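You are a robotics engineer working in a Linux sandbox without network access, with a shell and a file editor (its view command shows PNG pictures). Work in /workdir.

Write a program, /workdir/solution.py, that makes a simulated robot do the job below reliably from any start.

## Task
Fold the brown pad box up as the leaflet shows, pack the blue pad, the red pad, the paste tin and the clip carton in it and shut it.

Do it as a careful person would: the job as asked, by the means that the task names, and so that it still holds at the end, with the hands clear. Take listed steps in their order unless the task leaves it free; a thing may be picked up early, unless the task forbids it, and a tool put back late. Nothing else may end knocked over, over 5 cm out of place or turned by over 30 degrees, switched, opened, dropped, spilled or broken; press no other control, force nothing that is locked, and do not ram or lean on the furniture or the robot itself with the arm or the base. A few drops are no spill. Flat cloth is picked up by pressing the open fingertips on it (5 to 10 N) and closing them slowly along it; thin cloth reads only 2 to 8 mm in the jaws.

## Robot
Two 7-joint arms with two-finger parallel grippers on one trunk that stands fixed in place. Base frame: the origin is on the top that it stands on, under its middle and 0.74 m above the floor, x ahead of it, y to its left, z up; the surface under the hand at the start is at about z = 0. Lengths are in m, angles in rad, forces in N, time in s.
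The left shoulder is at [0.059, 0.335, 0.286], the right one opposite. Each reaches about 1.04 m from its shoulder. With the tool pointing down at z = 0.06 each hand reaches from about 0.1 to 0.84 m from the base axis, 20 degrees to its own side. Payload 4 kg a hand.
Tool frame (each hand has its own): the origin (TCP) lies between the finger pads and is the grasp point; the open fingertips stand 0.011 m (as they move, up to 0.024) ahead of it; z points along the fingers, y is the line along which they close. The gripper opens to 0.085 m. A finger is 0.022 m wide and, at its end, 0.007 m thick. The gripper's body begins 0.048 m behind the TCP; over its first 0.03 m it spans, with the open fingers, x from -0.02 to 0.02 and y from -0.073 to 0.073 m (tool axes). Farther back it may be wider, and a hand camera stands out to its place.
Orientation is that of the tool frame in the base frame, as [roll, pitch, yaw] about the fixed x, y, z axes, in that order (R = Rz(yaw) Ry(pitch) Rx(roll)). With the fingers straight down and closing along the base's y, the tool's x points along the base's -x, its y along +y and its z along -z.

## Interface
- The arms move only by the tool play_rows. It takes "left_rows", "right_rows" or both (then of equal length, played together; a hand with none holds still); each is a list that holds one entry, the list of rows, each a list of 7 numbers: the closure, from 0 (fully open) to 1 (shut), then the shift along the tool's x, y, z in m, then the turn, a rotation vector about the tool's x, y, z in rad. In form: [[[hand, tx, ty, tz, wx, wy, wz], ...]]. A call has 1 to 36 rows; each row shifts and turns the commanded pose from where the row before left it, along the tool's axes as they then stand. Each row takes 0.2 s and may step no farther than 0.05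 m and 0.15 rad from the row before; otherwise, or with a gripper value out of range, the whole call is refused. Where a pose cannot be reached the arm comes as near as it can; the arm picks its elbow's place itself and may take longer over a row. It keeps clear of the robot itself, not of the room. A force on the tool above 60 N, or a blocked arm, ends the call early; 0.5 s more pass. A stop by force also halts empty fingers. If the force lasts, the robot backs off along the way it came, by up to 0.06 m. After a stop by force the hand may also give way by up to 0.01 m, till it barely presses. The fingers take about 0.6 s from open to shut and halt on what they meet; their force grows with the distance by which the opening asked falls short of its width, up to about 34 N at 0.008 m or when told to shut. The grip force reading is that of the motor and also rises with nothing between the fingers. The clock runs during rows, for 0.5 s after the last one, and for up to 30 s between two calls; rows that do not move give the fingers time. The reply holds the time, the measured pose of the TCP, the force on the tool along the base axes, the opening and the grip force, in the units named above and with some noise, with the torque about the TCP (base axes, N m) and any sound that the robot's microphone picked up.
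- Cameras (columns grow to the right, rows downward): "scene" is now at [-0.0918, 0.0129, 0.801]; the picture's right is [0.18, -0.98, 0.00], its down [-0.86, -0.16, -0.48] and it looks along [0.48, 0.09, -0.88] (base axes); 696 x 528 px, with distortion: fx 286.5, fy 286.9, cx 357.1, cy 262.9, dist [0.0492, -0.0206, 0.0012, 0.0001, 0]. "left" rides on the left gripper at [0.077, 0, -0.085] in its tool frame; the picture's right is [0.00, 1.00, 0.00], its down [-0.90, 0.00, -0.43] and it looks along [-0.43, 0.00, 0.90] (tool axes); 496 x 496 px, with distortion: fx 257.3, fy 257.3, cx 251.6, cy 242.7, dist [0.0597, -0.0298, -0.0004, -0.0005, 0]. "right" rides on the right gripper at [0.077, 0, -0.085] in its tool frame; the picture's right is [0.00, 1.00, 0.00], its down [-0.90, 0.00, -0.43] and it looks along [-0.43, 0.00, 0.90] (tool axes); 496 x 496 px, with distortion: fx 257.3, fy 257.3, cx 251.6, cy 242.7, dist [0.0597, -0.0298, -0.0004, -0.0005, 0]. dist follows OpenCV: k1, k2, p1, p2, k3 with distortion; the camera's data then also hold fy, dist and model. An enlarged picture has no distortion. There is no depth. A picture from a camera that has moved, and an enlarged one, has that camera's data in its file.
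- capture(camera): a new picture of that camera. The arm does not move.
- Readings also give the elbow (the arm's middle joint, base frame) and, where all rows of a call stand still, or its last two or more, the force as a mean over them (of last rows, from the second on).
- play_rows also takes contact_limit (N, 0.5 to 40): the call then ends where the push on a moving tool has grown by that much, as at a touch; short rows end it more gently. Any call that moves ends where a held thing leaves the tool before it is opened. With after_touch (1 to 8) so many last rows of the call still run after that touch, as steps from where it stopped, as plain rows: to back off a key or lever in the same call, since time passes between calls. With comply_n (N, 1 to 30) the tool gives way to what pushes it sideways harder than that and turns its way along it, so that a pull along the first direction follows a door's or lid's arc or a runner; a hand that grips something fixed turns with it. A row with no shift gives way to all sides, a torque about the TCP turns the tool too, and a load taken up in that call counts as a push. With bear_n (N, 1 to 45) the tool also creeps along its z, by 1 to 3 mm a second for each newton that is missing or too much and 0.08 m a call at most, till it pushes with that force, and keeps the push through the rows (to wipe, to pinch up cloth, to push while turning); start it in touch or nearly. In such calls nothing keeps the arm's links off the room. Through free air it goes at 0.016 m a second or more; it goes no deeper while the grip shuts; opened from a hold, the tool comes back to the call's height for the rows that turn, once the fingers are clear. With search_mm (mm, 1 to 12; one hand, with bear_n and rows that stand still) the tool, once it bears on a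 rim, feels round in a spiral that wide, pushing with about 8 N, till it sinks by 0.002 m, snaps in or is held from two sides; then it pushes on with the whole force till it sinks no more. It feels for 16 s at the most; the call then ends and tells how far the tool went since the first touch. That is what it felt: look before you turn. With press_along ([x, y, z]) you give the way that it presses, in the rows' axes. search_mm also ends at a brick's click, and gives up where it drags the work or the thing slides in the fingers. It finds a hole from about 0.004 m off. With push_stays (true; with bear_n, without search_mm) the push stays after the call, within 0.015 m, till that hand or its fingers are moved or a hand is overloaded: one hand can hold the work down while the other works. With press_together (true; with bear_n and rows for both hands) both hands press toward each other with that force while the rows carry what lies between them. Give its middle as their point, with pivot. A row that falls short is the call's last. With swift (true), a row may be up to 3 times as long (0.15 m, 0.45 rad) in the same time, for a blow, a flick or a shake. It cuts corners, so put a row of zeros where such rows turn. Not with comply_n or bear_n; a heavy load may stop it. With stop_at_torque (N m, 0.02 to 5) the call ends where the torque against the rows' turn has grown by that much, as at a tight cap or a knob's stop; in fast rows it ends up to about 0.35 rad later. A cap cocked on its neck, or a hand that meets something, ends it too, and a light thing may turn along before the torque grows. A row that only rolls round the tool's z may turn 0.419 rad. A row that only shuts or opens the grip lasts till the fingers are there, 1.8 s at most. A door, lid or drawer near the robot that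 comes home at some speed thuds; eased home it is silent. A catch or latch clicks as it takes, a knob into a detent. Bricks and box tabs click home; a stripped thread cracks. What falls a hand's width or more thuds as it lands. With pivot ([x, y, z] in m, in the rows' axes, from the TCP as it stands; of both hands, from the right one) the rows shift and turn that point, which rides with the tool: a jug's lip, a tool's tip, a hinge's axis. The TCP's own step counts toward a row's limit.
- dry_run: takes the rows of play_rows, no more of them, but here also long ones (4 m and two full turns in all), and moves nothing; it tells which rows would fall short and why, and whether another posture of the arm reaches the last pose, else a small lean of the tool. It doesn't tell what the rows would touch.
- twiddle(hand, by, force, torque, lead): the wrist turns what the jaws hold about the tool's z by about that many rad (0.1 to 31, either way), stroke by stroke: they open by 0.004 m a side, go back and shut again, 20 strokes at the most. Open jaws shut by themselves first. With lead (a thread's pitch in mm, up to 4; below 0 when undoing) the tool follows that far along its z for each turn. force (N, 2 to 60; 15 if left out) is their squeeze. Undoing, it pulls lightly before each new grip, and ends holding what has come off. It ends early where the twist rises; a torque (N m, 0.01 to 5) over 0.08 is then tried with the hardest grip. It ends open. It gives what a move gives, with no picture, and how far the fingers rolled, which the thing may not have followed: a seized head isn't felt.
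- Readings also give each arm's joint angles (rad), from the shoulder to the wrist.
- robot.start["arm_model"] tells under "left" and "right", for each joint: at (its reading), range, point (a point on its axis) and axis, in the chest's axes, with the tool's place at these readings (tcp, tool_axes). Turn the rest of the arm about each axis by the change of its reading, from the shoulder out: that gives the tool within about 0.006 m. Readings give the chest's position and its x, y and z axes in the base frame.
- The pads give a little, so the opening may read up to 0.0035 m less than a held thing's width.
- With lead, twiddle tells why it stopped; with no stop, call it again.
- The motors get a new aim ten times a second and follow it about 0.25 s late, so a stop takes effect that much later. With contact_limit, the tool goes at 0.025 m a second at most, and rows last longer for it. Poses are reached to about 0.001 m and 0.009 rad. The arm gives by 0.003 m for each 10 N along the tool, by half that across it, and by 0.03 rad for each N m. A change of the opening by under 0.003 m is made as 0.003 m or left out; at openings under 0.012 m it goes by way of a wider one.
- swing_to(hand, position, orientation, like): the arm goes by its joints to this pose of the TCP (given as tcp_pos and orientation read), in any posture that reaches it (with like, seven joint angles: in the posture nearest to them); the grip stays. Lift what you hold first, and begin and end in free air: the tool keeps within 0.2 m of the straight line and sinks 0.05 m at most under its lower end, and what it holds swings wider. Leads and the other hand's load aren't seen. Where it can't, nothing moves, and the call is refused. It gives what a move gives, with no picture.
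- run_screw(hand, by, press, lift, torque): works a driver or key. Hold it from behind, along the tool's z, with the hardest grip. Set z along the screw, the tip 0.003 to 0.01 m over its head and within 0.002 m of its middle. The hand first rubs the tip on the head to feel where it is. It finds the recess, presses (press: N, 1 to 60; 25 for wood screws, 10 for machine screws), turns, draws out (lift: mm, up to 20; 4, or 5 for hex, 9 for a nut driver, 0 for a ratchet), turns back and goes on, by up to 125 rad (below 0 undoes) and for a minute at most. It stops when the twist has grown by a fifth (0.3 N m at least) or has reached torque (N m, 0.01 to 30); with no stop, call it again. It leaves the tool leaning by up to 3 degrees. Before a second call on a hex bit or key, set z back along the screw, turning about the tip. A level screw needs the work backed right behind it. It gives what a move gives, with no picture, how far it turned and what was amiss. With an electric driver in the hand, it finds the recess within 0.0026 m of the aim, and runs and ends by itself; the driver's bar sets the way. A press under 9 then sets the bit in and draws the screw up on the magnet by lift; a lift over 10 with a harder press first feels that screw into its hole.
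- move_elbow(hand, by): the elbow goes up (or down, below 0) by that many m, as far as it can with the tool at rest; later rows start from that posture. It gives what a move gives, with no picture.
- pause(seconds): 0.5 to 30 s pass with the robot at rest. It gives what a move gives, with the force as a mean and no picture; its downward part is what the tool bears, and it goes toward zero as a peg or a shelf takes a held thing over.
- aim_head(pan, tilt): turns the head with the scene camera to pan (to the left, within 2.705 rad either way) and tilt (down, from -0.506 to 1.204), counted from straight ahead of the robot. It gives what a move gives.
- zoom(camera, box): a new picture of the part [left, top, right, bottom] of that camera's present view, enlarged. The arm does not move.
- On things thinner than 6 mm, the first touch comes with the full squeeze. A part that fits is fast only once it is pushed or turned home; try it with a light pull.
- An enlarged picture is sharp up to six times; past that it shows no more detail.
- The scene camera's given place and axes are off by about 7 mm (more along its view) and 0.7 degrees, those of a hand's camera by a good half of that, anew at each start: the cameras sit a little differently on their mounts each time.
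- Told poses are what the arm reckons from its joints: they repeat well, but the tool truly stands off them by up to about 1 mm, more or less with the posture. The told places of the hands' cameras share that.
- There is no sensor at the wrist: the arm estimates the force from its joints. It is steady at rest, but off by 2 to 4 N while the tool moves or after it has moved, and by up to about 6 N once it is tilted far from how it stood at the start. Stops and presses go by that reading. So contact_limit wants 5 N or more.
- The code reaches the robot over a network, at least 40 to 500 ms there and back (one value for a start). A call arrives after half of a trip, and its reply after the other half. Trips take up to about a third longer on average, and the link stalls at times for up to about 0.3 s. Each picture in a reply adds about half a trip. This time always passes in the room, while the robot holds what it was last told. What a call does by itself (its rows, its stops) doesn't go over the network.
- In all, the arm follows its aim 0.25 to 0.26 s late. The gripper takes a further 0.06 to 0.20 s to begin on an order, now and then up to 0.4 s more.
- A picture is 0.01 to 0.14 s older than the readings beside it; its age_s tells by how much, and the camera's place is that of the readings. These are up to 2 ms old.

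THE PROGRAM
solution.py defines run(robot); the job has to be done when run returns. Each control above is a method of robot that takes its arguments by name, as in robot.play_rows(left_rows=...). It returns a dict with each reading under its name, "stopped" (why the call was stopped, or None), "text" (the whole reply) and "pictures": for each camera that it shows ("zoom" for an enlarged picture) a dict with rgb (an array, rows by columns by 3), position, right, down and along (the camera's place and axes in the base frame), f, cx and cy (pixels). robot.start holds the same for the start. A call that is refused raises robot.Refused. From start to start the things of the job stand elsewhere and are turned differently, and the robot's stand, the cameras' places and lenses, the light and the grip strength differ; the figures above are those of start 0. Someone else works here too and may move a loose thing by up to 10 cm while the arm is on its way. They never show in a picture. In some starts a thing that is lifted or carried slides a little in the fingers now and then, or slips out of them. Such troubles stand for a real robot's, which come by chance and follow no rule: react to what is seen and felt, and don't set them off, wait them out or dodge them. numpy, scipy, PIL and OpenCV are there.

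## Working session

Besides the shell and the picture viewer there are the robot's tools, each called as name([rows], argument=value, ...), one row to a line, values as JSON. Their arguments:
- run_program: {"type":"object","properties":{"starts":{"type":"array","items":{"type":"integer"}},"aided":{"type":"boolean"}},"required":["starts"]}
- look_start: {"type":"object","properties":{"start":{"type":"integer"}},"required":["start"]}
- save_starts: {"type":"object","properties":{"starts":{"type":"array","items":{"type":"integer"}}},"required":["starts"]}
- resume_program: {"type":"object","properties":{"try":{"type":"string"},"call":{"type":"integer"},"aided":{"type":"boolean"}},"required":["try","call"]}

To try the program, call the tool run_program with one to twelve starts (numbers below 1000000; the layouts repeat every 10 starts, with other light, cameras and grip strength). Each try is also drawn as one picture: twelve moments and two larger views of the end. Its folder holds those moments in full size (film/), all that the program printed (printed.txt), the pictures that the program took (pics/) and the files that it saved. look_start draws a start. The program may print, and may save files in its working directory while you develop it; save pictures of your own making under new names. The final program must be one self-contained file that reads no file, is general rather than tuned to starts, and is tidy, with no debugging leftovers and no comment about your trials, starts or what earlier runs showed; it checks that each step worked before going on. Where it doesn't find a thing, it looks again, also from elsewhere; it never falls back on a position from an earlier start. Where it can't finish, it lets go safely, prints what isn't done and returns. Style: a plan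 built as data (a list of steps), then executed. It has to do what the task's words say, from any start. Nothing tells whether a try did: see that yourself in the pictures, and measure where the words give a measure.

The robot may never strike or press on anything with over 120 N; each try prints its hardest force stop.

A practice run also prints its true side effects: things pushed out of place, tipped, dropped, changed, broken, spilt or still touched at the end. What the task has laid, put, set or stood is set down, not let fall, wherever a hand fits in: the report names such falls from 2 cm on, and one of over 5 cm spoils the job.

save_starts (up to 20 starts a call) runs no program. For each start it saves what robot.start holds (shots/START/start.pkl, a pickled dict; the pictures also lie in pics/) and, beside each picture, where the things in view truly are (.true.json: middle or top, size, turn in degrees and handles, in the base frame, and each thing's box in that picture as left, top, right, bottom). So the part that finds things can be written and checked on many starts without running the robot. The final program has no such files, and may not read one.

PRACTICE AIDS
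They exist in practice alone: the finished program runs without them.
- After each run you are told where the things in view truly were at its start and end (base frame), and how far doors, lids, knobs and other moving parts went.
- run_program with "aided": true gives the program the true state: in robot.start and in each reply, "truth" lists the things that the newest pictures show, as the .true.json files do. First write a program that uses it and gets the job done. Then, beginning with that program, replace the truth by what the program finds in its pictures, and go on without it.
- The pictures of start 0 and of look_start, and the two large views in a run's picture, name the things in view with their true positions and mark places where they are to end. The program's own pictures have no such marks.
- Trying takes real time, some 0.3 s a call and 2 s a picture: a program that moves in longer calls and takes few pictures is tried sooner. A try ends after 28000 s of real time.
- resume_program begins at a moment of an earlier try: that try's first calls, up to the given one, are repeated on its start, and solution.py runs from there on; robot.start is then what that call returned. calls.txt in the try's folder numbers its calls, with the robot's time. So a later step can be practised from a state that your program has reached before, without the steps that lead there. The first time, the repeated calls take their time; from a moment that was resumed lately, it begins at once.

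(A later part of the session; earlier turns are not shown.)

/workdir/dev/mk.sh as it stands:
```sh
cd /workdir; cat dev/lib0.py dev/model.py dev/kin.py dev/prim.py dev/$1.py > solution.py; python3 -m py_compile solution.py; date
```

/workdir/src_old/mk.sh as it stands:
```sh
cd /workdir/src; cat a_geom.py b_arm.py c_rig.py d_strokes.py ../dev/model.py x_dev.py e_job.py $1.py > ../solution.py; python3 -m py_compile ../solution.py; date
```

```bash
cd /workdir && wc -l src/*.py && cat src/mk.sh src/final.sh && sed -n '/^== 17/,$p' runs/078*start158/printed.txt | grep -v "THING\|refused\|room" | cut -c1-220 | head -150
```

```text
   193 src/a_geom.py
   266 src/b_arm.py
   269 src/c_rig.py
   481 src/c_sight.py
   922 src/d_strokes.py
   471 src/e_job.py
    14 src/f_run.py
     4 src/m1.py
    12 src/m2.py
     7 src/m3.py
    18 src/m4.py
    16 src/m5.py
    43 src/m6.py
     8 src/m7.py
     4 src/m8.py
     4 src/mr.py
   113 src/x_dev.py
  2845 total
cd /workdir/src; cat a_geom.py b_arm.py c_rig.py c_sight.py d_strokes.py ../dev/model.py x_dev.py e_job.py $1.py > ../solution.py; python3 -m py_compile ../solution.py; date
cd /workdir/src; cat a_geom.py b_arm.py c_rig.py c_sight.py d_strokes.py e_job.py f_run.py | grep -v '#D$' | python3 ../dev/tidy.py > ../solution.py; python3 -m py_compile ../solution.py; wc -l ../solution.py; date
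== 17 shut the lid #905
   packed [-0.026 -0.054  0.002] 90
   packed [-0.028  0.052  0.002] 90
   packed [0.025 0.057 0.002] 118
   packed [ 0.024 -0.036  0.002] 90
  costs ['2.4', '2.6', '2.6']
   right z[ 0.17 -0.25 -0.95] x[1.  0.  0.2] 0 c0.9 left z[-0.5   0.22 -0.84] x[-0.  -1.  -0.3] -0.025 c1.0
  sett1754 B23 T47 | lag [1 0 0] F [3 2 0] w0 | -0.150 -0.175 45 #931 1304s
  brin1765 B23 T47 | lag [ 0  0 -1] F [-2  0  0] w0 | -0.151 -0.175 45 #934 1306s
  brin1766 B91 L28 T47 | lag [ 0 -1  0] F [-3  0  0] w0 | -0.151 -0.175 45 #935 1310s
  stan1840 B91 L28 T47 | lag [0 0 1] F [ 1  3 -2] w0 | -0.151 -0.175 45 #936 1312s
  brin1769 B91 L59 T47 | lag [0 0 1] F [0 1 1] w0 | -0.151 -0.175 45 #937 1314s
  take1847 B89 L63 T61 | lag [0 1 0] F [4 1 2] w0 | -0.151 -0.175 45 #941 1320s
  brin1774 B89 L63 T61 | lag [0 0 0] F [ 0  2 -1] w0 | -0.151 -0.175 45 #942 1322s
  tuck1779 B91 L62 T63 | lag [-3  0  0] F [-4  1 -2] w0 | -0.151 -0.175 45 #943 1324s
  tuck1781 B91 L62 T74 | lag [1 0 1] F [5 2 2] w0 | -0.150 -0.175 45 #944 1325s
  tuck1781 B90 L63 T88 | lag [2 0 1] F [6 1 2] w0 | -0.150 -0.175 45 #945 1326s
  tuck1781 B88 L66 T100 | lag [3 0 1] F [10  3  4] w0 | -0.150 -0.175 45 #946 1327s
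  tuck1781 B88 L71 T106 | lag [3 0 0] F [9 2 4] w0 | -0.150 -0.175 45 #947 1328s
  SABOTAGE
   SEE 0.72 err [-0.8  0.4 -0.5] moved 0.010 | [60, 43, 48, 96, 96] 345 | [61, 42, 50, 96, 96] 337 #953
  REST    B63 L38 T54 | lag [ 0  0 -1] F [0 2 0] w0 | -0.143 -0.167 46 #953 1330s
   AGAIN
  costs ['2.0', '2.1', '2.2']
   right z[ 0.34 -0.24 -0.91] x[ 0.   1.  -0.3] -0.025 c0.8 left z[-0.5   0.22 -0.84] x[-0.  -1.  -0.3] -0.025 c1.2
  sett1754 B50 L37 T54 | lag [1 0 0] F [ 5  3 -1] w0 | -0.143 -0.167 46 #962 1362s
  brin1807 B52 L38 T54 | lag [ 0 -1  0] F [0 1 0] w0 | -0.144 -0.168 45 #965 1366s
  brin1808 B91 L36 T54 | lag [-2  0  1] F [-5  1 -3] w0 | -0.143 -0.168 45 #966 1369s
  stan1840 B71 L36 T54 | lag [0 1 1] F [ 0  2 -2] w0 | -0.137 -0.155 48 #967 1370s
  take1847 B71 L36 T54 | lag [0 0 0] F [1 2 0] w0 | -0.137 -0.155 48 #968 1376s
  tuck1779 B75 L36 T54 | lag [-1  0  0] F [-2  3 -1] w0 | -0.137 -0.154 48 #969 1377s
  tuck1781 B75 L36 T54 | lag [ 0 -1  0] F [1 1 0] w0 | -0.137 -0.154 48 #970 1378s
  tuck1781 B74 L36 T54 | lag [0 0 1] F [3 1 0] w0 | -0.137 -0.154 49 #971 1379s
  tuck1781 B74 L36 T54 | lag [0 0 1] F [ 3  1 -1] w0 | -0.137 -0.154 49 #972 1380s
  tuck1781 B74 L36 T54 | lag [ 0 -1  1] F [2 2 0] w0 | -0.137 -0.154 49 #973 1381s
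  tuck1781 B74 L36 T54 | lag [ 0 -1  1] F [2 1 1] w0 | -0.137 -0.154 49 #974 1382s
  tuck1781 B74 L36 T54 | lag [ 0 -1  0] F [1 2 0] w0 | -0.137 -0.154 49 #975 1382s
  tuck1784 B91 L28 T66 | lag [-12   2  16] F [-27  -2  46] w0 | -0.124 -0.145 43 #977 1385s
  tuck1787 B89 L71 T-61 | lag [-2  2  9] F [-4  6 24] w0 | -0.124 -0.145 43 #979 1388s
  tuck1788 B84 L73 T-51 | lag [-1  0  0] F [-1  3  0] w0 | -0.124 -0.145 43 #980 1389s
   SEE 0.69 err [-1.   0.5  0.6] moved 0.036 | [79, 55, 58, 91, 86] 225 | [79, 54, -40, 91, 86] 248 #985
  REST    B75 L50 T-10 | lag [-1 -1  0] F [-2  2  1] w0 | -0.124 -0.145 43 #985 1391s
   AGAIN
  costs ['3.6', '3.6', '3.6']
   right z[ 0.17 -0.25 -0.95] x[-1.  -0.  -0.2] -0.025 c0.9 left z[-0.5   0.22 -0.84] x[-0.  -1.  -0.3] -0.025 c2.6
   SEE 0.59 err [-1.6  1.   0.5] moved 0.001 #999
  sett1754 B75 L33 T-10 | lag [1 0 0] F [ 6  3 -1] w0 | -0.124 -0.145 43 #1000 1444s
   SEE 0.51 err [-1.1  0.9  0.4] moved 0.001 #1002
  brin1807 B5 L26 T-10 | lag [0 0 0] F [0 1 0] w0 | -0.125 -0.146 43 #1003 1448s
  brin1808 B16 L27 T-10 | lag [0 0 0] F [ 0  1 -2] w0 | -0.125 -0.146 43 #1004 1451s
    >> left hand out of reach, approached as far as the arm can: row 2 (row 2: the arm would meet the robot's body; short by 0.024 m and 0.0 rad)
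  stan1840 B16 L27 T-10 | lag [-24  -1   0] F [ 1  2 -1] w0 | -0.125 -0.146 43 #1005 1452s
  take1847 B16 L27 T-10 | lag [-24   0  -1] F [1 2 2] w0 | -0.125 -0.146 43 #1006 1457s
  tuck1779 B16 L27 T-10 | lag [ 0 -1 -1] F [ 0  1 -2] w0 | -0.125 -0.146 43 #1007 1458s
  tuck1781 B16 L27 T-10 | lag [-24  -1   0] F [3 2 0] w0 | -0.125 -0.146 43 #1008 1460s
  tuck1781 B16 L27 T-10 | lag [-24  -1   0] F [ 1  2 -1] w0 | -0.125 -0.146 43 #1009 1461s
  tuck1781 B16 L27 T-10 | lag [-24  -1   0] F [2 2 0] w0 | -0.125 -0.146 43 #1010 1462s
  tuck1781 B16 L27 T-10 | lag [-24  -1  -1] F [2 2 1] w0 | -0.125 -0.146 43 #1011 1463s
  tuck1781 B16 L27 T-10 | lag [-24   0   0] F [2 3 0] w0 | -0.125 -0.146 43 #1012 1464s
  tuck1781 B16 L27 T-10 | lag [-24  -1  -1] F [0 2 0] w0 | -0.125 -0.146 43 #1013 1464s
  tuck1784 B16 L27 T-10 | lag [0 0 0] F [ 0  2 -2] w0 | -0.125 -0.146 43 #1015 1467s
  tuck1787 B16 L27 T-10 | lag [0 0 0] F [-1  0 -1] w0 | -0.125 -0.146 43 #1017 1470s
  tuck1788 B16 L27 T-10 | lag [ 0 -1  0] F [ 0  1 -2] w0 | -0.125 -0.146 43 #1018 1471s
   SEE 0.72 err [-1.4 -0.4  0.5] moved 0.002 | [92, 88, 87, 90, 88] 249 | [92, 88, 87, 87, 112] 276 | [93, 87, 72, 87, 109] 279 | [92, 88, 87, 87, 112] 272 | [92, 88, 70, 87, 110] 274 #1023
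  REST    B16 L27 T-10 | lag [0 0 0] F [-1  0 -2] w0 | -0.125 -0.146 43 #1023 1473s
  END     F89 R81 I98 B16 L27 T-10 lS89 rS89 lfe90 rfe90 lbe82 rbe82 lW94 rW96 | lag [0 0 0] F [ 0  2 -3] w0 | -0.125 -0.146 43 #1030 1508s
----------------------------------------------------------------------------------------------------------------------------------------------------------------------------------------------------------------------------
```

```bash
cd /workdir && cat src/e_job.py src/f_run.py
```

```text
# ---------------------------------------------------------------- the job

def side(name):
    return Crease(name + " side", (0, 0.04, -0.04), 145, 88, carried=(name + " front ear", name + " back ear"), press=25)


def wing(name):
    return Crease(name + " wing", (0, 0.012, -0.012), 160, 97, LID_SPOTS, press=10)


PLAN = [
    ("fold the left side up", side("left")),
    ("fold the right side up", side("right")),
    ("turn the left front ear in", Ear("left front ear", 150)),
    ("turn the right front ear in", Ear("right front ear", 150)),
    ("turn the left back ear in", Ear("left back ear", 165)),
    ("turn the right back ear in", Ear("right back ear", 165)),
    ("crease the top of the front wall", TopCrease()),
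    ("raise the front wall", RaiseFront()),
    ("roll it over the ears till its tabs sit in the slots", Pinch()),
    ("fold the left wing of the lid up", wing("left")),
    ("fold the right wing of the lid up", wing("right")),
    ("fold the tuck of the lid up", TuckCrease()),
    ("raise the back wall", RaiseBack()),
    ("pack the blue pad", Pack("blue pad", 0.045, False, (-0.028, -0.054))),
    ("pack the red pad", Pack("red pad", 0.045, False, (-0.028, 0.054))),
    ("pack the paste tin", Pack("paste tin", 0.044, True, (0.0235, 0.055))),
    ("pack the clip carton", Pack("clip carton", 0.07, True, (0.0235, -0.035))),
    ("shut the lid", Close()),
]


def around(point, radius):
    return point + radius * np.array([AHEAD, LEFT, -AHEAD, -LEFT])


class Job:
    """What is known of the box and the things, and how each kind of step is done and checked."""

    def __init__(self, robot):
        self.rig = Rig(robot)
        self.eyes = Eyes(self.rig)
        self.box, self.firm, self.views = ORIGIN, {}, []
        self.things, self.packed, self.misses = {}, {}, dict.fromkeys(LOOKS, 0)
        self.step, self.places, self.place = PLAN[0][1], {}, None

    # ------------------------------------------------------------ looking

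    def glance(self, guesses=({},), loose=(), cameras=CAMERAS, least=0.55):
        """Follow the box from where the arms stand, from each guess at its folds; the loose creases may stand anyhow.

        Gives the best fit and those that do about as well, or none if the pictures do not show the box clearly."""
        boxes = [self.box.folded(guess) for guess in guesses]
        views = self.views = self.eyes.look(np.vstack([box.points() for box in boxes]), cameras)
        note(self, views, 'look', loose)  #D
        fits = [track(box, views, self.firm) for box in boxes]
        if loose:
            fits += [align(unfolded(fit, views, loose), views, self.firm) for fit in fits]
        scores = np.array([evidence(fit, views) for fit in fits])
        check(self, fits[scores.argmax()], views, loose, fits, scores)  #D
        fits = [fits[n] for n in np.argsort(-scores) if scores[n] > scores.max() - 15]
        if clearness(fits[0], views) < least:
            return []
        self.box = fits[0]
        return fits

    def face_box(self):
        self.eyes.face(self.box.at(-0.05, 0))

    def look(self, guesses=({},), loose=()):
        """Find the box: where it was, then with the arms out of the way, then with its folds sprung back, then anywhere."""
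        for attempt in range(5):
            if attempt:
                self.stand_clear(room=0.05 * attempt)
            if attempt > 1:
                loose = tuple(name for name in PANELS if name in loose or self.box.folds[name] > 8 and name not in self.firm)
            if attempt > 2:
                self.box = discover(self.box, self.eyes.panorama(0.4 * (attempt - 3)), self.firm)
                self.face_box()
            fits = self.glance(guesses, loose)
            if fits:
                return fits
        raise Failed("the box is not to be seen")

    def sighting(self, name, views, expected, radius, least=0.55):
        """The thing where the pictures show it on the bench, within a radius of the expected place and at its height; or None."""
        found = recognise(name, views, expected, radius, self.rig.bench)
        check_thing(self, name, views, found, expected, radius)  #D
        return found[0][1] if found and found[0][0] > least else None

    def confirm(self, name, view, expected):
        """The thing as a hand's camera shows it. Where that keeps missing what the head has just seen, the head is trusted."""
        thing = self.sighting(name, [view], expected, 0.02, CLOSE_UP)
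        self.misses[name] += thing is None
        return thing or (expected if self.misses[name] > 3 else None)

    def spot(self, name, views, expected=ANYWHERE, radius=0.65):
        """A thing that may lie on the board or lower, or None; its likeliest places are looked at enlarged."""
        bench, judged = self.rig.bench, []
        found = recognise(name, views, at_height(expected, 0.007), radius, bench)
        check_thing(self, name, views, found, at_height(expected, 0.007), radius)  #D
        for score, guess in found:
            if score > 0.3 and len(judged) < 3 and all(norm(guess.at - other.at) > 0.03 for other in judged):
                judged.append(guess)
                floor = 0.012 if bench.board[Bench.cells(guess.at)[:2]] or not bench.board.any() else 0.002
                thing = self.sighting(name, views + [self.eyes.closeup(around(guess.at, 0.07))], at_height(guess, floor), 0.03)
                if thing:
                    return thing
        return None

    def seek(self, name):
        """Find a thing: near where it was, then with the arms out of the way, then anywhere on the bench."""
        last = self.things[name]
        for attempt in range(4):
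            if attempt:
                self.stand_clear(last.at, 0.06 * attempt)
            if attempt > 1:
                thing = self.spot(name, self.eyes.panorama(0.4 * (attempt - 2)))
                self.face_box()
            else:
                thing = self.spot(name, self.eyes.look(around(last.at, 0.13), CAMERAS), last, 0.15 + 0.05 * attempt)
            if thing:
                self.things[name] = thing
                return
        raise Failed(f"the {name} is not to be seen")

    def look_round(self):
        """Find the box, the things and the clear part of the bench; the arms go out of the way if one is not seen."""
        rig, eyes = self.rig, self.eyes
        for attempt, offset in enumerate((0, 0.4, -0.3)):
            if attempt:
                self.stand_clear(0.3 * AHEAD, 0.1 * attempt)
            views = eyes.panorama(offset)
            note(self, views, 'round', ())  #D
            box = eyes.learn(discover(ORIGIN, views, self.firm), views)
            views = [eyes.read(view.picture, "scene") for view in views]
            rig.bench = survey(views, rig.shape(), np.zeros(GROUND.shape[:2], bool))
            self.things = {name: self.spot(name, views) for name in LOOKS}
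            self.box = box or ORIGIN
            if box and all(self.things.values()) and self.glance(cameras=("scene",)):
                rig.bench = survey(views, rig.shape(), board_under(self.things.values()))
                return
        raise Failed("the box or one of the things is not to be seen")

    def calibrate(self, hands):
        """Look at the flat blank from two opposite sides, which shows how the cameras sit on their mounts."""
        rig = self.rig
        menu = make_menu([Option(6 * norm(np.add(spot, (0.03, 0))),
                                 [Pose([*spot, 0.2] + 0.03 * level(a), tool_axes(-UP, level(a)), 0.0)], None, a)
                          for spot in grid((-0.1, -0.03, 0.04, 0.1), (-0.07, 0, 0.07)) for a in np.arange(12) * np.pi / 6])

        def cost(couple):
            a, b = couple
            return a.cost + b.cost + 2 * np.cos(a.option.place - b.option.place) + 0.1 * np.abs(a.joints - b.joints).max()

        for _ in range(3):
            self.face_box()
            views = []
            for hand in hands:
                found = ways(rig.arms, hand, placed(menu, self.box), rig.bench, rig.joints(hand))
                for way in min(itertools.combinations(found[:150], 2), key=cost, default=()):
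                    if rig.take_places([way], self.obstacles()):
                        views.append(self.eyes.view(hand))
            self.stand_clear()
            views += self.eyes.look(self.box.points(), ("scene",))
            note(self, views, 'calib', ())  #D
            box = self.eyes.learn(self.box, views)
            if box:
                self.box = box
                check(self, box, views)  #D
                return
            self.look()
        raise Failed("the cameras do not agree on where the box lies")

    def obstacles(self):
        return self.box.standing()

    # ------------------------------------------------------------ choosing

    def teams(self, stroke, menus, box, count=1, now=False, tried=()):
        """The cheapest ways to do a stroke, as (cost, worker, helper); now counts in the travel from the present postures."""
        rig, found = self.rig, []

        def ways_of(hand, menu, most):
            return ways(rig.arms, hand, placed(menu, box), rig.bench, rig.joints(hand) if now else None, most, tried)

        for hand, other in OTHER.items():
            workers = ways_of(hand, menus[0], 80 if now else 30)
            if len(menus) == 1:
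                found += [(way.cost, way) for way in workers]
            elif workers:
                found += pairs(workers, ways_of(other, menus[1], 300), stroke, count)
        return sorted(found, key=lambda team: team[0])[:count]

    def carries(self, pack, box, tried=()):
        """The ways to take a thing to the tray, the cheapest first."""
        rig, found = self.rig, []
        for hand in HANDS:
            menu = pack.menu(rig.arms, hand, rig.bench, self.things, box)
            found += ways(rig.arms, hand, menu, rig.bench, rig.joints(hand), tried=tried)
        return sorted(found, key=lambda way: way.cost)

    def roomy_places(self, swept):
        """The present place, then those where the blank lies on the bench and its flaps clear the robot, with penalties."""
        bench, arms = self.rig.bench, self.rig.arms.values()
        places = np.array([self.box.place, *itertools.product(CELLS[24:-24:2], CELLS[16:-16:2], rad(np.arange(-180, 180, 15)))])
        body, flat = (np.vstack([ORIGIN.spread(name, PANELS[name].outline) for name in names])
                      for names in (("base", "lid"), PANELS))
        places = places[bench.support(scattered(body, places)).min(1) > 0.01]
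        margin = bench.margin(scattered(flat, places)).min(1)
        places, margin = places[margin > 0.012], margin[margin > 0.012]
        swept = np.unique(np.round(swept / 0.03), axis=0) * 0.03
        room = to_capsules(scattered(swept, places), 0, MAST + [arm.column for arm in arms])
        far = np.max([norm(places[:, :2] - arm.shoulder[:2], axis=1) for arm in arms], 0)
        penalty = (6 * np.maximum(1 - room / 0.14, 0) ** 2 + 3 * np.maximum(1 - margin / 0.06, 0) ** 2
                   + 10 * np.maximum(far - 0.65, 0))
        order = np.argsort(penalty + 2 * apart(places, self.box.place))
        order = order[room[order] > 0.03][:300]
        here = penalty[order][apart(places[order], self.box.place) == 0]
        return np.vstack([self.box.place, places[order]]), np.append(here.min(initial=np.inf), penalty[order])

    def awkwardness(self, step, box, menus):
        """How much more a step costs at a place than where there is plenty of room."""
        found = [team[0] for team in self.teams(step, menus, box)] if menus else [way.cost for way in self.carries(step, box)]
        return max(min(found, default=np.inf) - step.fair, 0)

    def choose_places(self, shunned=()):
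        """Choose a place for the box at each step from the present one on, so that all have room and it is seldom moved.

        The cheapest sequence is found from hopeful guesses, which are replaced by true costs along it till none is left."""
        steps = [step for _, step in PLAN]
        steps = steps[steps.index(self.step):]
        states = [ORIGIN.folded(self.box.folds)]
        for step in steps:
            states.append(states[-1].folded(step.result))
        menus = [step.menus(state) for step, state in zip(steps, states)]
        places, penalty = self.roomy_places(np.vstack([step.swept(state) for step, state in zip(steps, states)]))
        distance = apart(places[:, None], places)
        moves = np.where(distance > 0, 1.2 + 5 * distance, 0)
        standing = np.tile(penalty / len(PLAN), (len(steps), 1))
        standing[0] += sum(6 * np.exp(-(apart(places, place) / 0.05) ** 2) for place in shunned)
        extra, known = np.zeros(standing.shape), np.zeros(standing.shape, bool)
        trouble, checked = np.ones(len(steps)), set()
        count = 0; t0 = time.time()  #D
        while True:
            total, sources = np.where(np.arange(len(places)), np.inf, 0), []
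            for k in range(len(steps)):
                through = total[:, None] + moves * (1 if len(states[k].standing()) else 0.4)
                sources.append(through.argmin(0))
                total = through.min(0) + extra[k] + standing[k]
            if not np.isfinite(total.min()):
                raise Failed("there is no room to work on the box")
            path = [total.argmin()]
            for source in sources[:0:-1]:
                path.insert(0, source[path[0]])
            doubts = [k for k, n in enumerate(path) if not known[k, n]]
            tows = [(k, a, b) for k, (a, b) in enumerate(zip([0] + path, path))
                    if a != b and (k, a, b) not in checked and len(states[k].standing())]
            if tows:
                k, a, b = tows[0]
                checked.add(tows[0])
                if self.course(states[k].moved(places[a]), places[b])[1] > 0.003:
                    moves += 3 * np.exp(-(distance[a, :, None] ** 2 + distance[b] ** 2) / 0.06 ** 2) * (distance > 0)
                    moves[a, b] += 30
                    print('   no tow', k, places[a], places[b])  #D
            elif doubts:
                k = max(doubts, key=trouble.__getitem__)
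                n = path[k]
                cost = self.awkwardness(steps[k], states[k].moved(places[n]), menus[k])
                extra[k] = np.where(known[k], extra[k], np.maximum(extra[k], min(cost, 4) * np.exp(-(distance[n] / 0.05) ** 2)))
                extra[k, n], known[k, n] = cost + cost ** 2 / 4, True
                trouble[k] += 0.3 * (min(cost, 8) - trouble[k])
                count += 1  #D
            else:
                print('places', total.min(), count, len(places), '%.0fs' % (time.time() - t0), extra[range(len(path)), path].round(1))  #D
                for k, n in enumerate(path): (k == 0 or n != path[k - 1]) and print('   from', k, places[n] * [1, 1, 57.3])  #D
                self.places.update(zip(steps, places[path]))
                self.place = self.places[self.step]
                return

    # ------------------------------------------------------------ doing

    def course(self, box, goal):
        """Places that lead the box to a goal, and by how much it comes too near to something on the way."""
        rig, here, shape = self.rig, box.place, box.moved(ORIGIN.place)
        rim = np.vstack([shape.spread(name, panel.outline) for name, panel in PANELS.items()])
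        standing = np.unique(np.round(shape.standing() / 0.02), axis=0) * 0.02
        middles = np.array([[0.0, 0, 0], [-0.1, 0, 0]])
        posts = MAST[:-1] + [arm.column for arm in rig.arms.values()]

        def room(places):
            free = to_capsules(scattered(standing, places), 0.02, posts) if len(standing) else 1
            return np.minimum(np.minimum(rig.bench.margin(scattered(rim, places)).min(-1) - 0.02, free),
                              rig.bench.support(scattered(middles, places)).min(-1) - 0.06)

        spin = wrap(goal[2] - here[2])
        goals = [np.append(goal[:2], here[2] + a) for a in (spin, spin - 2 * np.pi * np.sign(spin))[:1 + (abs(spin) > 2)]]
        path = np.linspace(here, goals[0], 25)
        least = min(room(path[[0, -1]]).min(), 0)
        if room(path).min() < least - 0.002:
            path = min((detour(here, (here + end) / 2, end, room, np.array([1, 1, 0.2]), 24) for end in goals),
                       key=lambda found: found[1])[0]
        return path, least - room(path).min() - 0.005

    def slide(self):
        """Bring the box to the place chosen for the work, in as few legs as the arms' reach allows.

        Once the lid is up, the sides cannot be pinched any more and the box stays where it is."""
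        kind = Tow if len(self.box.standing()) else Slide
        for _ in range(8):
            if apart(self.box.place, self.place) < kind.tolerance or self.box.folds["back"] > 60:
                return
            course, found = self.course(self.box, self.place)[0], []
            for share in (24, 18, 12, 6):
                stroke = kind(self.box, course[:share + 1:3])
                found += [(cost + (24 - share) / 3, course[share], stroke, team)
                          for cost, *team in self.teams(stroke, stroke.menus(self.box), self.box, 2, True)]
                if any(entry[0] < (30 - share) / 3 for entry in found):
                    break
            for _, goal, stroke, team in sorted(found, key=lambda entry: entry[0])[:5]:
                print('slide', self.box.place, '->', goal, [(w.hand, w.option.place) for w in team])  #D
                hands = self.take_up(stroke, team)
                if hands:
                    if apart(self.box.place, course[0]) < 0.012:
                        if self.attempt(stroke, *hands):
                            self.box = self.box.moved(goal)
                        self.look()
                    break
            else:
                return

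    def take_up(self, stroke, team):
        """Bring the hands over the box and look at it from there; gives the hands, if the arms can go on."""
        hands = [Hand(self, way) for way in team]
        if self.rig.take_places(team[::-1], self.obstacles()) and self.rig.reaches(stroke.rehearsal(*hands)):
            if self.glance():
                return hands
            self.look()
        return None

    def attempt(self, step, hand, *others):
        """Go through a step and lift the hands; tells whether nothing got in its way."""
        finished = False
        try:
            step.perform(hand, *others)
            finished = True
        except (Stuck, self.rig.robot.Refused) as trouble:
            print(f"  {trouble}")
        finally:
            if not finished:
                step.let_go(hand)
            self.rig.rise(hand.name, OTHER[hand.name])
        return finished

    def stand_clear(self, point=None, room=0.02):
        """Take both arms away from the box, or from a point, and out of the head's sight of it."""
        points = self.box.points()[::12] if point is None else around(point * [1, 1, 0], 0.06)
        sight = np.linspace(points, MAST[-1][0], 8)[:-2].reshape(-1, 3)
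        for hand in HANDS * 2:
            self.rig.stand_aside(hand, sight, self.obstacles(), room)

    def approach(self, stroke, tried):
        """Bring both hands over the box for a stroke; ways like those tried before are shunned."""
        shunned = []
        for attempt in range(12):
            if attempt in (4, 8):
                shunned += [self.box.place, self.place]
                self.choose_places(shunned)
            if apart(self.box.place, self.place) > (0.02 if attempt else 0.03):
                self.slide()
            planned = self.box.place
            found = self.teams(stroke, stroke.menus(self.box), self.box, 3, True, tried)
            print('  costs', ['%.1f' % f[0] for f in found])  #D
            if not found or found[0][0] > stroke.fair + 2.5 and not attempt:
                continue
            _, *team = found[0]
            print('  ', *['%s z%s x%s %s c%.1f' % (w.hand, w.option.axes[:, 2].round(2), w.option.axes[:, 0].round(1), w.option.place, w.cost) for w in team])  #D
            hands = self.take_up(stroke, team)
            if apart(self.box.place, planned) > 0.015:
                continue
            tried += team
            if hands:
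                return hands
        raise Failed("the arms find no way to the box")

    def fold(self, step):
        """Do a stroke, and again till the box shows its result."""
        tried = []
        for _ in range(5):
            stroke = step.suited(self.box.folds)
            hands = self.approach(stroke, tried)
            guesses = [{**self.box.folds, **outcome} for outcome in stroke.outcomes()]
            self.attempt(stroke, *hands)
            fits = self.glance(guesses, stroke.moving)
            if len({stroke.done(fit.folds) for fit in fits}) != 1:
                self.stand_clear()
                fits = self.look(guesses, stroke.moving)
            show(self.rig, hands[0].name, 'REST')  #D
            for fit in fits:
                if stroke.done(fit.folds):
                    self.box = fit.folded(stroke.locks)
                    self.firm.update(stroke.locks)
                    return
            print('   AGAIN')  #D
        raise Failed("the card does not stay as it should")

    def fetch(self, pack, tried):
        """Bring a hand over a thing and look at it from there; gives the hand, if nothing has been moved meanwhile."""
        rig, place, planned = self.rig, self.box.place, self.things[pack.name]
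        pack.choose_spot(self.packed)
        for way in self.carries(pack, self.box, tried)[:6]:
            print('  ', way.hand, '%.1f' % way.cost, pack.spot)  #D
            tried.append(way)
            if rig.take_places([way], self.obstacles()) and rig.reaches({way.hand: way.option.keys[1:]}):
                self.glance(cameras=("scene", way.hand))
                thing = self.confirm(pack.name, self.views[-1], planned)
                turned = thing and not pack.round and np.cos(2 * (thing.heading - planned.heading)) < 0.8
                if not thing or turned or apart(self.box.place, place) > 0.015:
                    return None
                self.things[pack.name] = thing
                return Hand(self, way)
        if not pack.done(in_box(self.box, planned), {}):
            self.place = self.box.place + np.append(0.05 * unit(self.box.at(0, 0) - planned.at)[:2], 0)
        return None

    def pack(self, pack):
        """Take a thing to the tray, and again till it is seen to lie there; the box makes way if no hand can get at it.

        What has slipped into the tray is taken again and set down, if the fingers fit round it."""
        tried, doubts = [], 0
        for _ in range(12):
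            self.things.update({name: on_bench(self.box, thing) for name, thing in self.packed.items()})
            self.packed.pop(pack.name, None)
            self.seek(pack.name)
            thing = in_box(self.box, self.things[pack.name])
            if pack.done(thing, self.packed):
                if not doubts:
                    print('   packed', thing.at, '%.0f' % np.rad2deg(thing.heading))  #D
                    self.packed[pack.name] = thing
                    return
                doubts -= 1
            if apart(self.box.place, self.place) > 0.03:
                self.slide()
            hand = self.fetch(pack, tried)
            if hand:
                doubts = 0 if self.attempt(pack, hand, self.things[pack.name]) else 1
            self.look()
        raise Failed(f"the {pack.name} does not come to lie in the tray")

    def prepare(self):
        """Find everything, and bring the blank to where there is room to fold it."""
        self.look_round()
        self.calibrate(("left",))
        self.choose_places()
        self.slide()
        self.calibrate(HANDS)

    def do(self, step):
        """Do a step of the plan; the things are looked at once more before the lid hides them."""
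        self.step, self.place = step, self.places[step]
        if isinstance(step, Close):
            for pack in [other for other in self.places if isinstance(other, Pack)]:
                self.pack(pack)
        (self.fold if isinstance(step, Stroke) else self.pack)(step)

    def leave(self):
        """Take the hands away from the work."""
        self.rig.rise(*HANDS)
        if self.rig.bench:
            self.stand_clear()


def run(robot):
    job = Job(robot)
    remaining = list(PLAN)
    try:
        job.prepare()
        while remaining:
            job.do(remaining[0][1])
            print("Done:", remaining.pop(0)[0])
    except Exception as trouble:  # whatever it is, the hands are still taken away
        print(f"Stopped: {trouble}")
        print("Not done:", "; ".join(name for name, _ in remaining))
    job.leave()
```

```bash
cd /workdir && grep -n "^class " src/d_strokes.py && sed -n '1,140p' src/d_strokes.py
```

```text
56:class Hand:
95:class Stroke:
180:class Hold(Stroke):
196:class Crease(Stroke):
297:class TopCrease(Crease):
315:class TuckCrease(Crease):
324:class Ear(Stroke):
362:class Raise(Stroke):
395:class RaiseFront(Raise):
416:class RaiseBack(Raise):
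435:class Pinch(Stroke):
492:class Close(Stroke):
582:class Reclose(Close):
605:class Tuck(Stroke):
666:class Slide(Stroke):
704:class Tow(Slide):
757:class Pack:
# ---------------------------------------------------------------- strokes of the fingers
# Poses are worked out in the box's own frame; a Hand goes through them at the place where the box lies.

ORIGIN = Box((0, 0, 0))
STIFFNESS = np.array([1500.0, 2600.0])  # of the arm at the fingertip, level and upright, N/m
SIDEWAYS = (0, 15, -15, 28, -28, 40, -40)


def grid(vs, us):
    return list(itertools.product(vs, us))


BASE_SPOTS = grid((-0.04, 0, 0.035), (-0.07, -0.035, 0, 0.035, 0.07))
REAR_SPOTS = grid((-0.045, -0.02), (-0.085, -0.06, -0.03, 0, 0.03, 0.06, 0.085))
MIDDLE_SPOTS = grid((-0.02, 0.005, 0.025), (-0.085, -0.055, -0.025, 0.025, 0.055, 0.085))
LID_SPOTS = grid((-0.145, -0.18), (-0.09, -0.06, -0.02, 0.02, 0.06, 0.09))
TUCK_SPOTS = grid((-0.16, -0.175), (-0.08, -0.04, 0, 0.04, 0.08))
FRONT_PARTS = ("front", "rim", "inner")
LID_PARTS = ("back", "lid", "tuck", "left wing", "right wing")


def half_span(axes, way):
    """How far the tip of the shut fingers extends from its middle along a direction."""
    return FINGER_HALF_WIDTH * abs(axes[:, 0] @ way) + FINGER_THICKNESS * abs(axes[:, 1] @ way)


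def stylus(point, axes, *normals):
    """Shut fingers whose tip rests against the planes through a point that have these normals."""
    middle = point + sum(normal * half_span(axes, normal) for normal in normals)
    return Pose(middle - axes[:, 2] * SHUT_REACH, axes, 0.0)


def edge_on(point, axes, toward, normal):
    """Shut fingers that touch a face at a point, with that edge of their tip that lies toward a direction."""
    across = unit(toward - axes[:, 2] * (toward @ axes[:, 2]))
    middle = -across * half_span(axes, across)
    middle = middle + normal * (half_span(axes, normal) - middle @ normal)
    return Pose(point + middle - axes[:, 2] * SHUT_REACH, axes, 0.0)


def free_leans(leans, count=8, cameras=4):
    """(penalty, orientation) for fingers that may lean and face any way."""
    for lean in leans:
        for toward in np.arange(count if lean else 1) * 2 * np.pi / count:
            for camera in np.arange(cameras) * 2 * np.pi / cameras:
                yield (lean / 40) ** 2, leaning(level(toward), lean, level(toward + camera))


def square_leans(out, sideways, outward, cameras=(0, 1, 2, 3)):
    """(penalty, orientation) for fingers that keep one face square to a level direction."""
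    for side, radial, camera in itertools.product(sideways, outward, cameras):
        axes = turn(out, rad(side)) @ leaning(out, radial, turn(UP, camera * np.pi / 2) @ out)
        yield (side / 40) ** 2 + (radial / 20) ** 2, axes


class Hand:
    """One hand at work on the box in a chosen way, with poses and forces in the box's own frame."""

    def __init__(self, job, way):
        self.job, self.rig, self.name = job, job.rig, way.hand
        self.axes, self.place, self.keys = way.option.axes, way.option.place, way.option.keys

    def world(self, poses):
        rotation, shift = self.job.box.frame()
        return [Pose(rotation @ pose.at + shift, rotation @ pose.axes, pose.opening) for pose in poses]

    def move(self, *poses, **options):
        ended = self.rig.move(self.name, *self.world(poses), **options)
        show(self.rig, self.name, sys._getframe(1).f_code.co_name[:4] + str(sys._getframe(1).f_lineno))  #D
        if not ended:
            raise Stuck(f"the {self.name} hand was stopped")

    def shift(self, by, **options):
        self.rig.shift(self.name, self.job.box.way(*by), **options)

    def withdraw(self, by):
        self.rig.shift(self.name, -by * self.rig.aim[self.name].axes[:, 2])

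    def grip(self, opening):
        self.rig.grip(self.name, opening)

    def bear(self, push, idle=None):
        self.rig.bear(self.name, push, idle)

    def force(self):
        return self.rig.force(self.name) @ self.job.box.frame()[0]

    def lag(self):
        return self.rig.lag(self.name) @ self.job.box.frame()[0]

    def opening(self):
        return self.rig.measured(self.name).opening


class Stroke:
    """Something that one hand does to the box while the other holds it."""

    moving = ()                      # the panels that it moves
    stages = ()                      # the folds at each key pose
    result = {}                      # the folds that it leaves
    locks = {}                       # those of them that can no longer give
    spots = BASE_SPOTS               # where the other hand may hold the box down
    meetings = ((slice(None), -1),)  # key poses of the two hands that occur together
    hover = HOVER
    hold = 35                        # the push of the hand that holds, N
    fair = 1.3                       # what it costs where there is plenty of room
    slack = 15                       # by how many degrees a fold may fall short

    def perform(self, hand, helper):
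        place = hand.job.box.place
        self.settle(helper)
        hand.job.glance(cameras=("scene", hand.name))
        if apart(hand.job.box.place, place) > 0.015:
            raise Stuck("the box has moved")
        self.work(hand, helper)

    def work(self, hand, helper):
        raise NotImplementedError

    def let_go(self, hand):
        """Free the hand that works, after a stroke that went wrong."""

    def suited(self, folds):
        """The stroke that does this one's work on a box with these folds."""
        return self

    def outcomes(self):
        """Guesses at the folds that it may leave."""
        return [{}, self.result]

    def done(self, folds):
        return all(folds[name] > angle - self.slack for name, angle in self.result.items())

    def rehearsal(self, *hands):
        """The key poses of each hand, side by side as they occur."""
        beats = [(k, theirs) for mine, theirs in self.meetings for k in np.atleast_1d(np.arange(len(hands[0].keys))[mine])]
        return {hand.name: hand.world([hand.keys[k] for k in keys]) for hand, keys in zip(hands, zip(*beats))}

    def settle(self, helper):
        """The other hand takes hold."""
```

```bash
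cd /workdir && awk '/^class Close/,/^class Slide/' src/d_strokes.py
```

```text
class Close(Stroke):
    """Shut fingers push the lid up and over from behind, back the rear wall, and at last press the lid home."""

    moving, hover = LID_PARTS, 0.17
    ajar = 62
    stages = [{}, {"back": 90}, {"back": 90, "lid": ajar}, {"back": 90, "lid": 80}, {"back": 90, "lid": 90}]
    result = {"back": 88, "lid": 92, "tuck": 87}
    meetings = ((slice(0, 4), 1), (3, 2), (4, 2), (4, 3), (5, 3))

    def choices(self):
        return [(penalty + 4 * abs(place), axes, place) for place in (0, 0.025, -0.025)
                for penalty, axes in square_leans(-AHEAD, SIDEWAYS[:5], (0, 10), (0, 2))]

    def helper(self, box):
        return Tuck()

    def twist(self, place, spots):
        return 20 * np.abs(spots - place)

    def suited(self, folds):
        return Reclose() if folds["lid"] > 25 else self

    def outcomes(self):
        """A lid that is not caught springs back, less so where its wings stick between the sides."""
        return super().outcomes() + [{"back": back, "lid": 47, "tuck": 55} for back in (52, 70, 88)]

    def done(self, folds):
        """With the lid down, a flap that had not gone in would lie flat on a wall."""
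        return folds["back"] > 80 and folds["lid"] > 85 and min(folds[name] for name in LID_PARTS[2:]) > 30

    @staticmethod
    def behind(axes, place, back, lid, off=0.0):
        """The tip behind the lid, near its end."""
        box = ORIGIN.folded({"back": back, "lid": lid})
        if back + lid < 90:
            return stylus(box.at(-0.2255, place, 0, "lid") - UP * 0.014 - AHEAD * off, axes, -AHEAD, UP)
        spot = box.at(np.interp(back + lid, (90, 110, 150), (-0.21, -0.205, -0.165)), place, -off, "lid")
        return edge_on(spot, axes, AHEAD, box.way(0, 0, -1, "lid"))

    @staticmethod
    def backing(axes, place, z, off=0.0):
        return stylus(np.array([-0.0655 - off, place, z]), axes, -AHEAD, UP)

    @staticmethod
    def pressing(axes, place, z):
        return stylus(np.array([-0.01, place, z]), axes, UP)

    def keys(self, axes, place):
        return ([self.behind(axes, place, *folds) for folds in ((18, 0, 0.032), (90, 0), (90, self.ajar))]
                + [self.backing(axes, place, 0.028), self.pressing(axes, place, 0.056)])

    def settle(self, helper):
        near = Tuck.stopping(helper.axes, helper.place, 0.01)
        helper.move(hovering(near), near, helper.keys[1])

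    def work(self, hand, helper):
        self.bring_over(hand, helper, np.clip(hand.job.box.folds["tuck"], 40, 55))
        self.tuck_in(hand, helper)

    def bring_over(self, hand, helper, tuck):
        """Bring the lid ajar over the tray, with the helper on its tuck and the hand behind the back wall."""
        rear = hand.axes, hand.place
        # The tip starts low, so that it draws the lid up: the least push toward the hinge would buckle it.
        back, lid = max(hand.job.box.folds["back"] - 6, 10), hand.job.box.folds["lid"]
        hand.move(hand.keys[1], self.behind(*rear, back, lid, 0.032), step=0.02)
        hand.move(*[self.behind(*rear, a, lid, np.interp(a - back, (0, 15), (0.01, 0))) for a in np.linspace(back, 90, 13)],
                  *[self.behind(*rear, 90, a) for a in np.linspace(lid, 30, 6)[1:]], step=0.02)
        Tuck.stand_off(helper)
        hand.move(*[self.behind(*rear, 90, a) for a in np.linspace(30, self.ajar, 10)])
        hand.job.glance([{}, {"back": 90, "lid": self.ajar}], least=0.45)
        if hand.job.box.folds["back"] < 75 or hand.job.box.folds["lid"] > self.ajar + 15:
            raise Stuck("the lid does not stand ready to be tucked in")
        Tuck.take_over(helper, self.ajar, tuck)
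        hand.move(self.behind(*rear, 90, self.ajar, 0.008), self.backing(*rear, 0.08, 0.015),
                  self.backing(*rear, 0.028, 0.015), step=0.02)

    def tuck_in(self, hand, helper):
        rear = hand.axes, hand.place
        hand.move(self.backing(*rear, 0.028, -0.003), step=0.005)
        for spot in Tuck.path:
            helper.move(Tuck.on_tuck(helper.axes, helper.place, *spot), step=0.004)
            if SABOTAGE and spot is Tuck.path[SABOTAGE[-1]]: SABOTAGE.pop(); helper.shift((0.03, 0, 0.02)); raise Stuck('SABOTAGE')  #D
        helper.shift(AHEAD * 0.001)
        hand.move(self.backing(*rear, 0.028, 0.006), self.backing(*rear, 0.075, 0.006),
                  self.pressing(*rear, 0.075), self.pressing(*rear, 0.056))
        helper.shift((0.03, 0, 0.005))
        hand.move(self.pressing(*rear, 0.043), step=0.002)
        hand.move(self.pressing(*rear, 0.055), step=0.003)


class Reclose(Close):
    """A lid that has sprung open again is folded too far to be pushed: its wings would come down on the ears.

    So the fingers push the back wall itself, and the lid rides over with it."""

    stages = [{}, {"back": 90}, {"back": 90, "lid": 90}]
    meetings = ((slice(0, 3), 1), (2, 2), (2, 3), (3, 3))

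    def choices(self):
        return [(penalty / 3 + 4 * abs(place), axes, place) for place in (0, 0.025, -0.025)
                for penalty, axes in square_leans(-AHEAD, SIDEWAYS[:5], (0, 10, 20))]

    def keys(self, axes, place):
        return [self.backing(axes, place, 0.024, off) for off in (0.05, 0)] + [self.pressing(axes, place, 0.056)]

    def bring_over(self, hand, helper, tuck):
        hand.move(hand.keys[1], step=0.02)
        hand.move(hand.keys[2], step=0.004, contact_limit=20)
        # The tray gives way a little once it is let go, but the lid's hinge stays at the fingers.
        Tuck.stand_off(helper)
        Tuck.take_over(helper, 35, tuck)


class Tuck(Stroke):
    """Shut fingers keep the tray from sliding, then fold the tuck in behind the front wall."""

    moving = LID_PARTS + FRONT_PARTS
    stages = [{}, {"back": 90, "lid": Close.ajar}, {"back": 90, "lid": 80}]
    # (lid, tuck, how far the tip is sent into the card)
    path = [(64, 70, -0.002), (65, 85, -0.004), (66, 100, -0.006), (70, 102, -0.007), (74, 102, -0.007), (78, 100, -0.007)]

    def choices(self):
        return [(penalty / 4 + 4 * abs(place), axes, place) for place in (0, 0.025, -0.025)
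                for penalty, axes in square_leans(AHEAD, SIDEWAYS[:3], (30,), (1, 3))]

    @staticmethod
    def stopping(axes, place, off=0.0):
        return edge_on(np.array([0.0655 + off, place, 0.025]), axes, -AHEAD, AHEAD)

    @staticmethod
    def on_tuck(axes, place, lid, tuck, off=0.0):
        """The tip on the tuck, but never so low that it could hook behind the front wall."""
        box = ORIGIN.folded({"back": 90, "lid": lid, "tuck": tuck})
        pose = edge_on(box.at(-0.2425, place, -off, "tuck"), axes, -AHEAD, box.way(0, 0, -1, "tuck"))
        lowest = pose.at[2] + axes[2, 2] * SHUT_REACH - half_span(axes, UP)
        return pose._replace(at=pose.at + UP * max(WALL_TOP - lowest, 0))

    @staticmethod
    def stand_off(helper):
        helper.move(Tuck.stopping(helper.axes, helper.place, 0.06))

    @staticmethod
    def take_over(helper, lid, tuck):
        """Come down on the tuck from where the helper stands off, and hold the lid ajar by it."""
        front = helper.axes, helper.place
        out, over = Tuck.stopping(*front, 0.06), Tuck.on_tuck(*front, lid, tuck, 0.012)
        helper.move(out._replace(at=np.append(out.at[:2], over.at[2])), over,
                    *[Tuck.on_tuck(*front, a, tuck) for a in range(lid, Close.ajar, 9)],
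                    Tuck.on_tuck(*front, Close.ajar + 2, tuck + 10), step=0.015)

    def keys(self, axes, place):
        return [self.stopping(axes, place), self.on_tuck(axes, place, Close.ajar, 45), self.on_tuck(axes, place, 78, 100)]



# ---------------------------------------------------------------- sliding the box and carrying things

def detour(start, via, goal, room, scale, count):
    """A short path of even steps, near a first guess, along which room(points) stays above zero as far as it can."""
    random = np.random.default_rng(0)
    blend = np.maximum(1 - np.abs(np.linspace(0, 4, 25)[:, None] - np.arange(5)), 0)
    corners = np.array([start, (start + via) / 2, via, (via + goal) / 2, goal])
    for scatter in np.geomspace(0.07, 0.004, 40):
        trials = corners + blend[::6, 1:4] @ random.normal(0, scatter, (50, 3, len(start))) / scale
        trials[0] = corners
        paths = blend @ trials
        steps = norm(np.diff(paths, axis=1) * scale, axis=-1)
        costs = np.sqrt(24 * (steps ** 2).sum(1)) + 20 * (np.maximum(-room(paths)[:, 1:], 0) * (0.02 + steps) * 12).sum(1)
        corners = trials[costs.argmin()]
    along = np.append(0, np.cumsum(steps[costs.argmin()]))
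    even = np.linspace(0, along[-1], count + 1)
    return np.column_stack([np.interp(even, along, column) for column in paths[costs.argmin()].T]), costs.min()


class Slide(Stroke):
```

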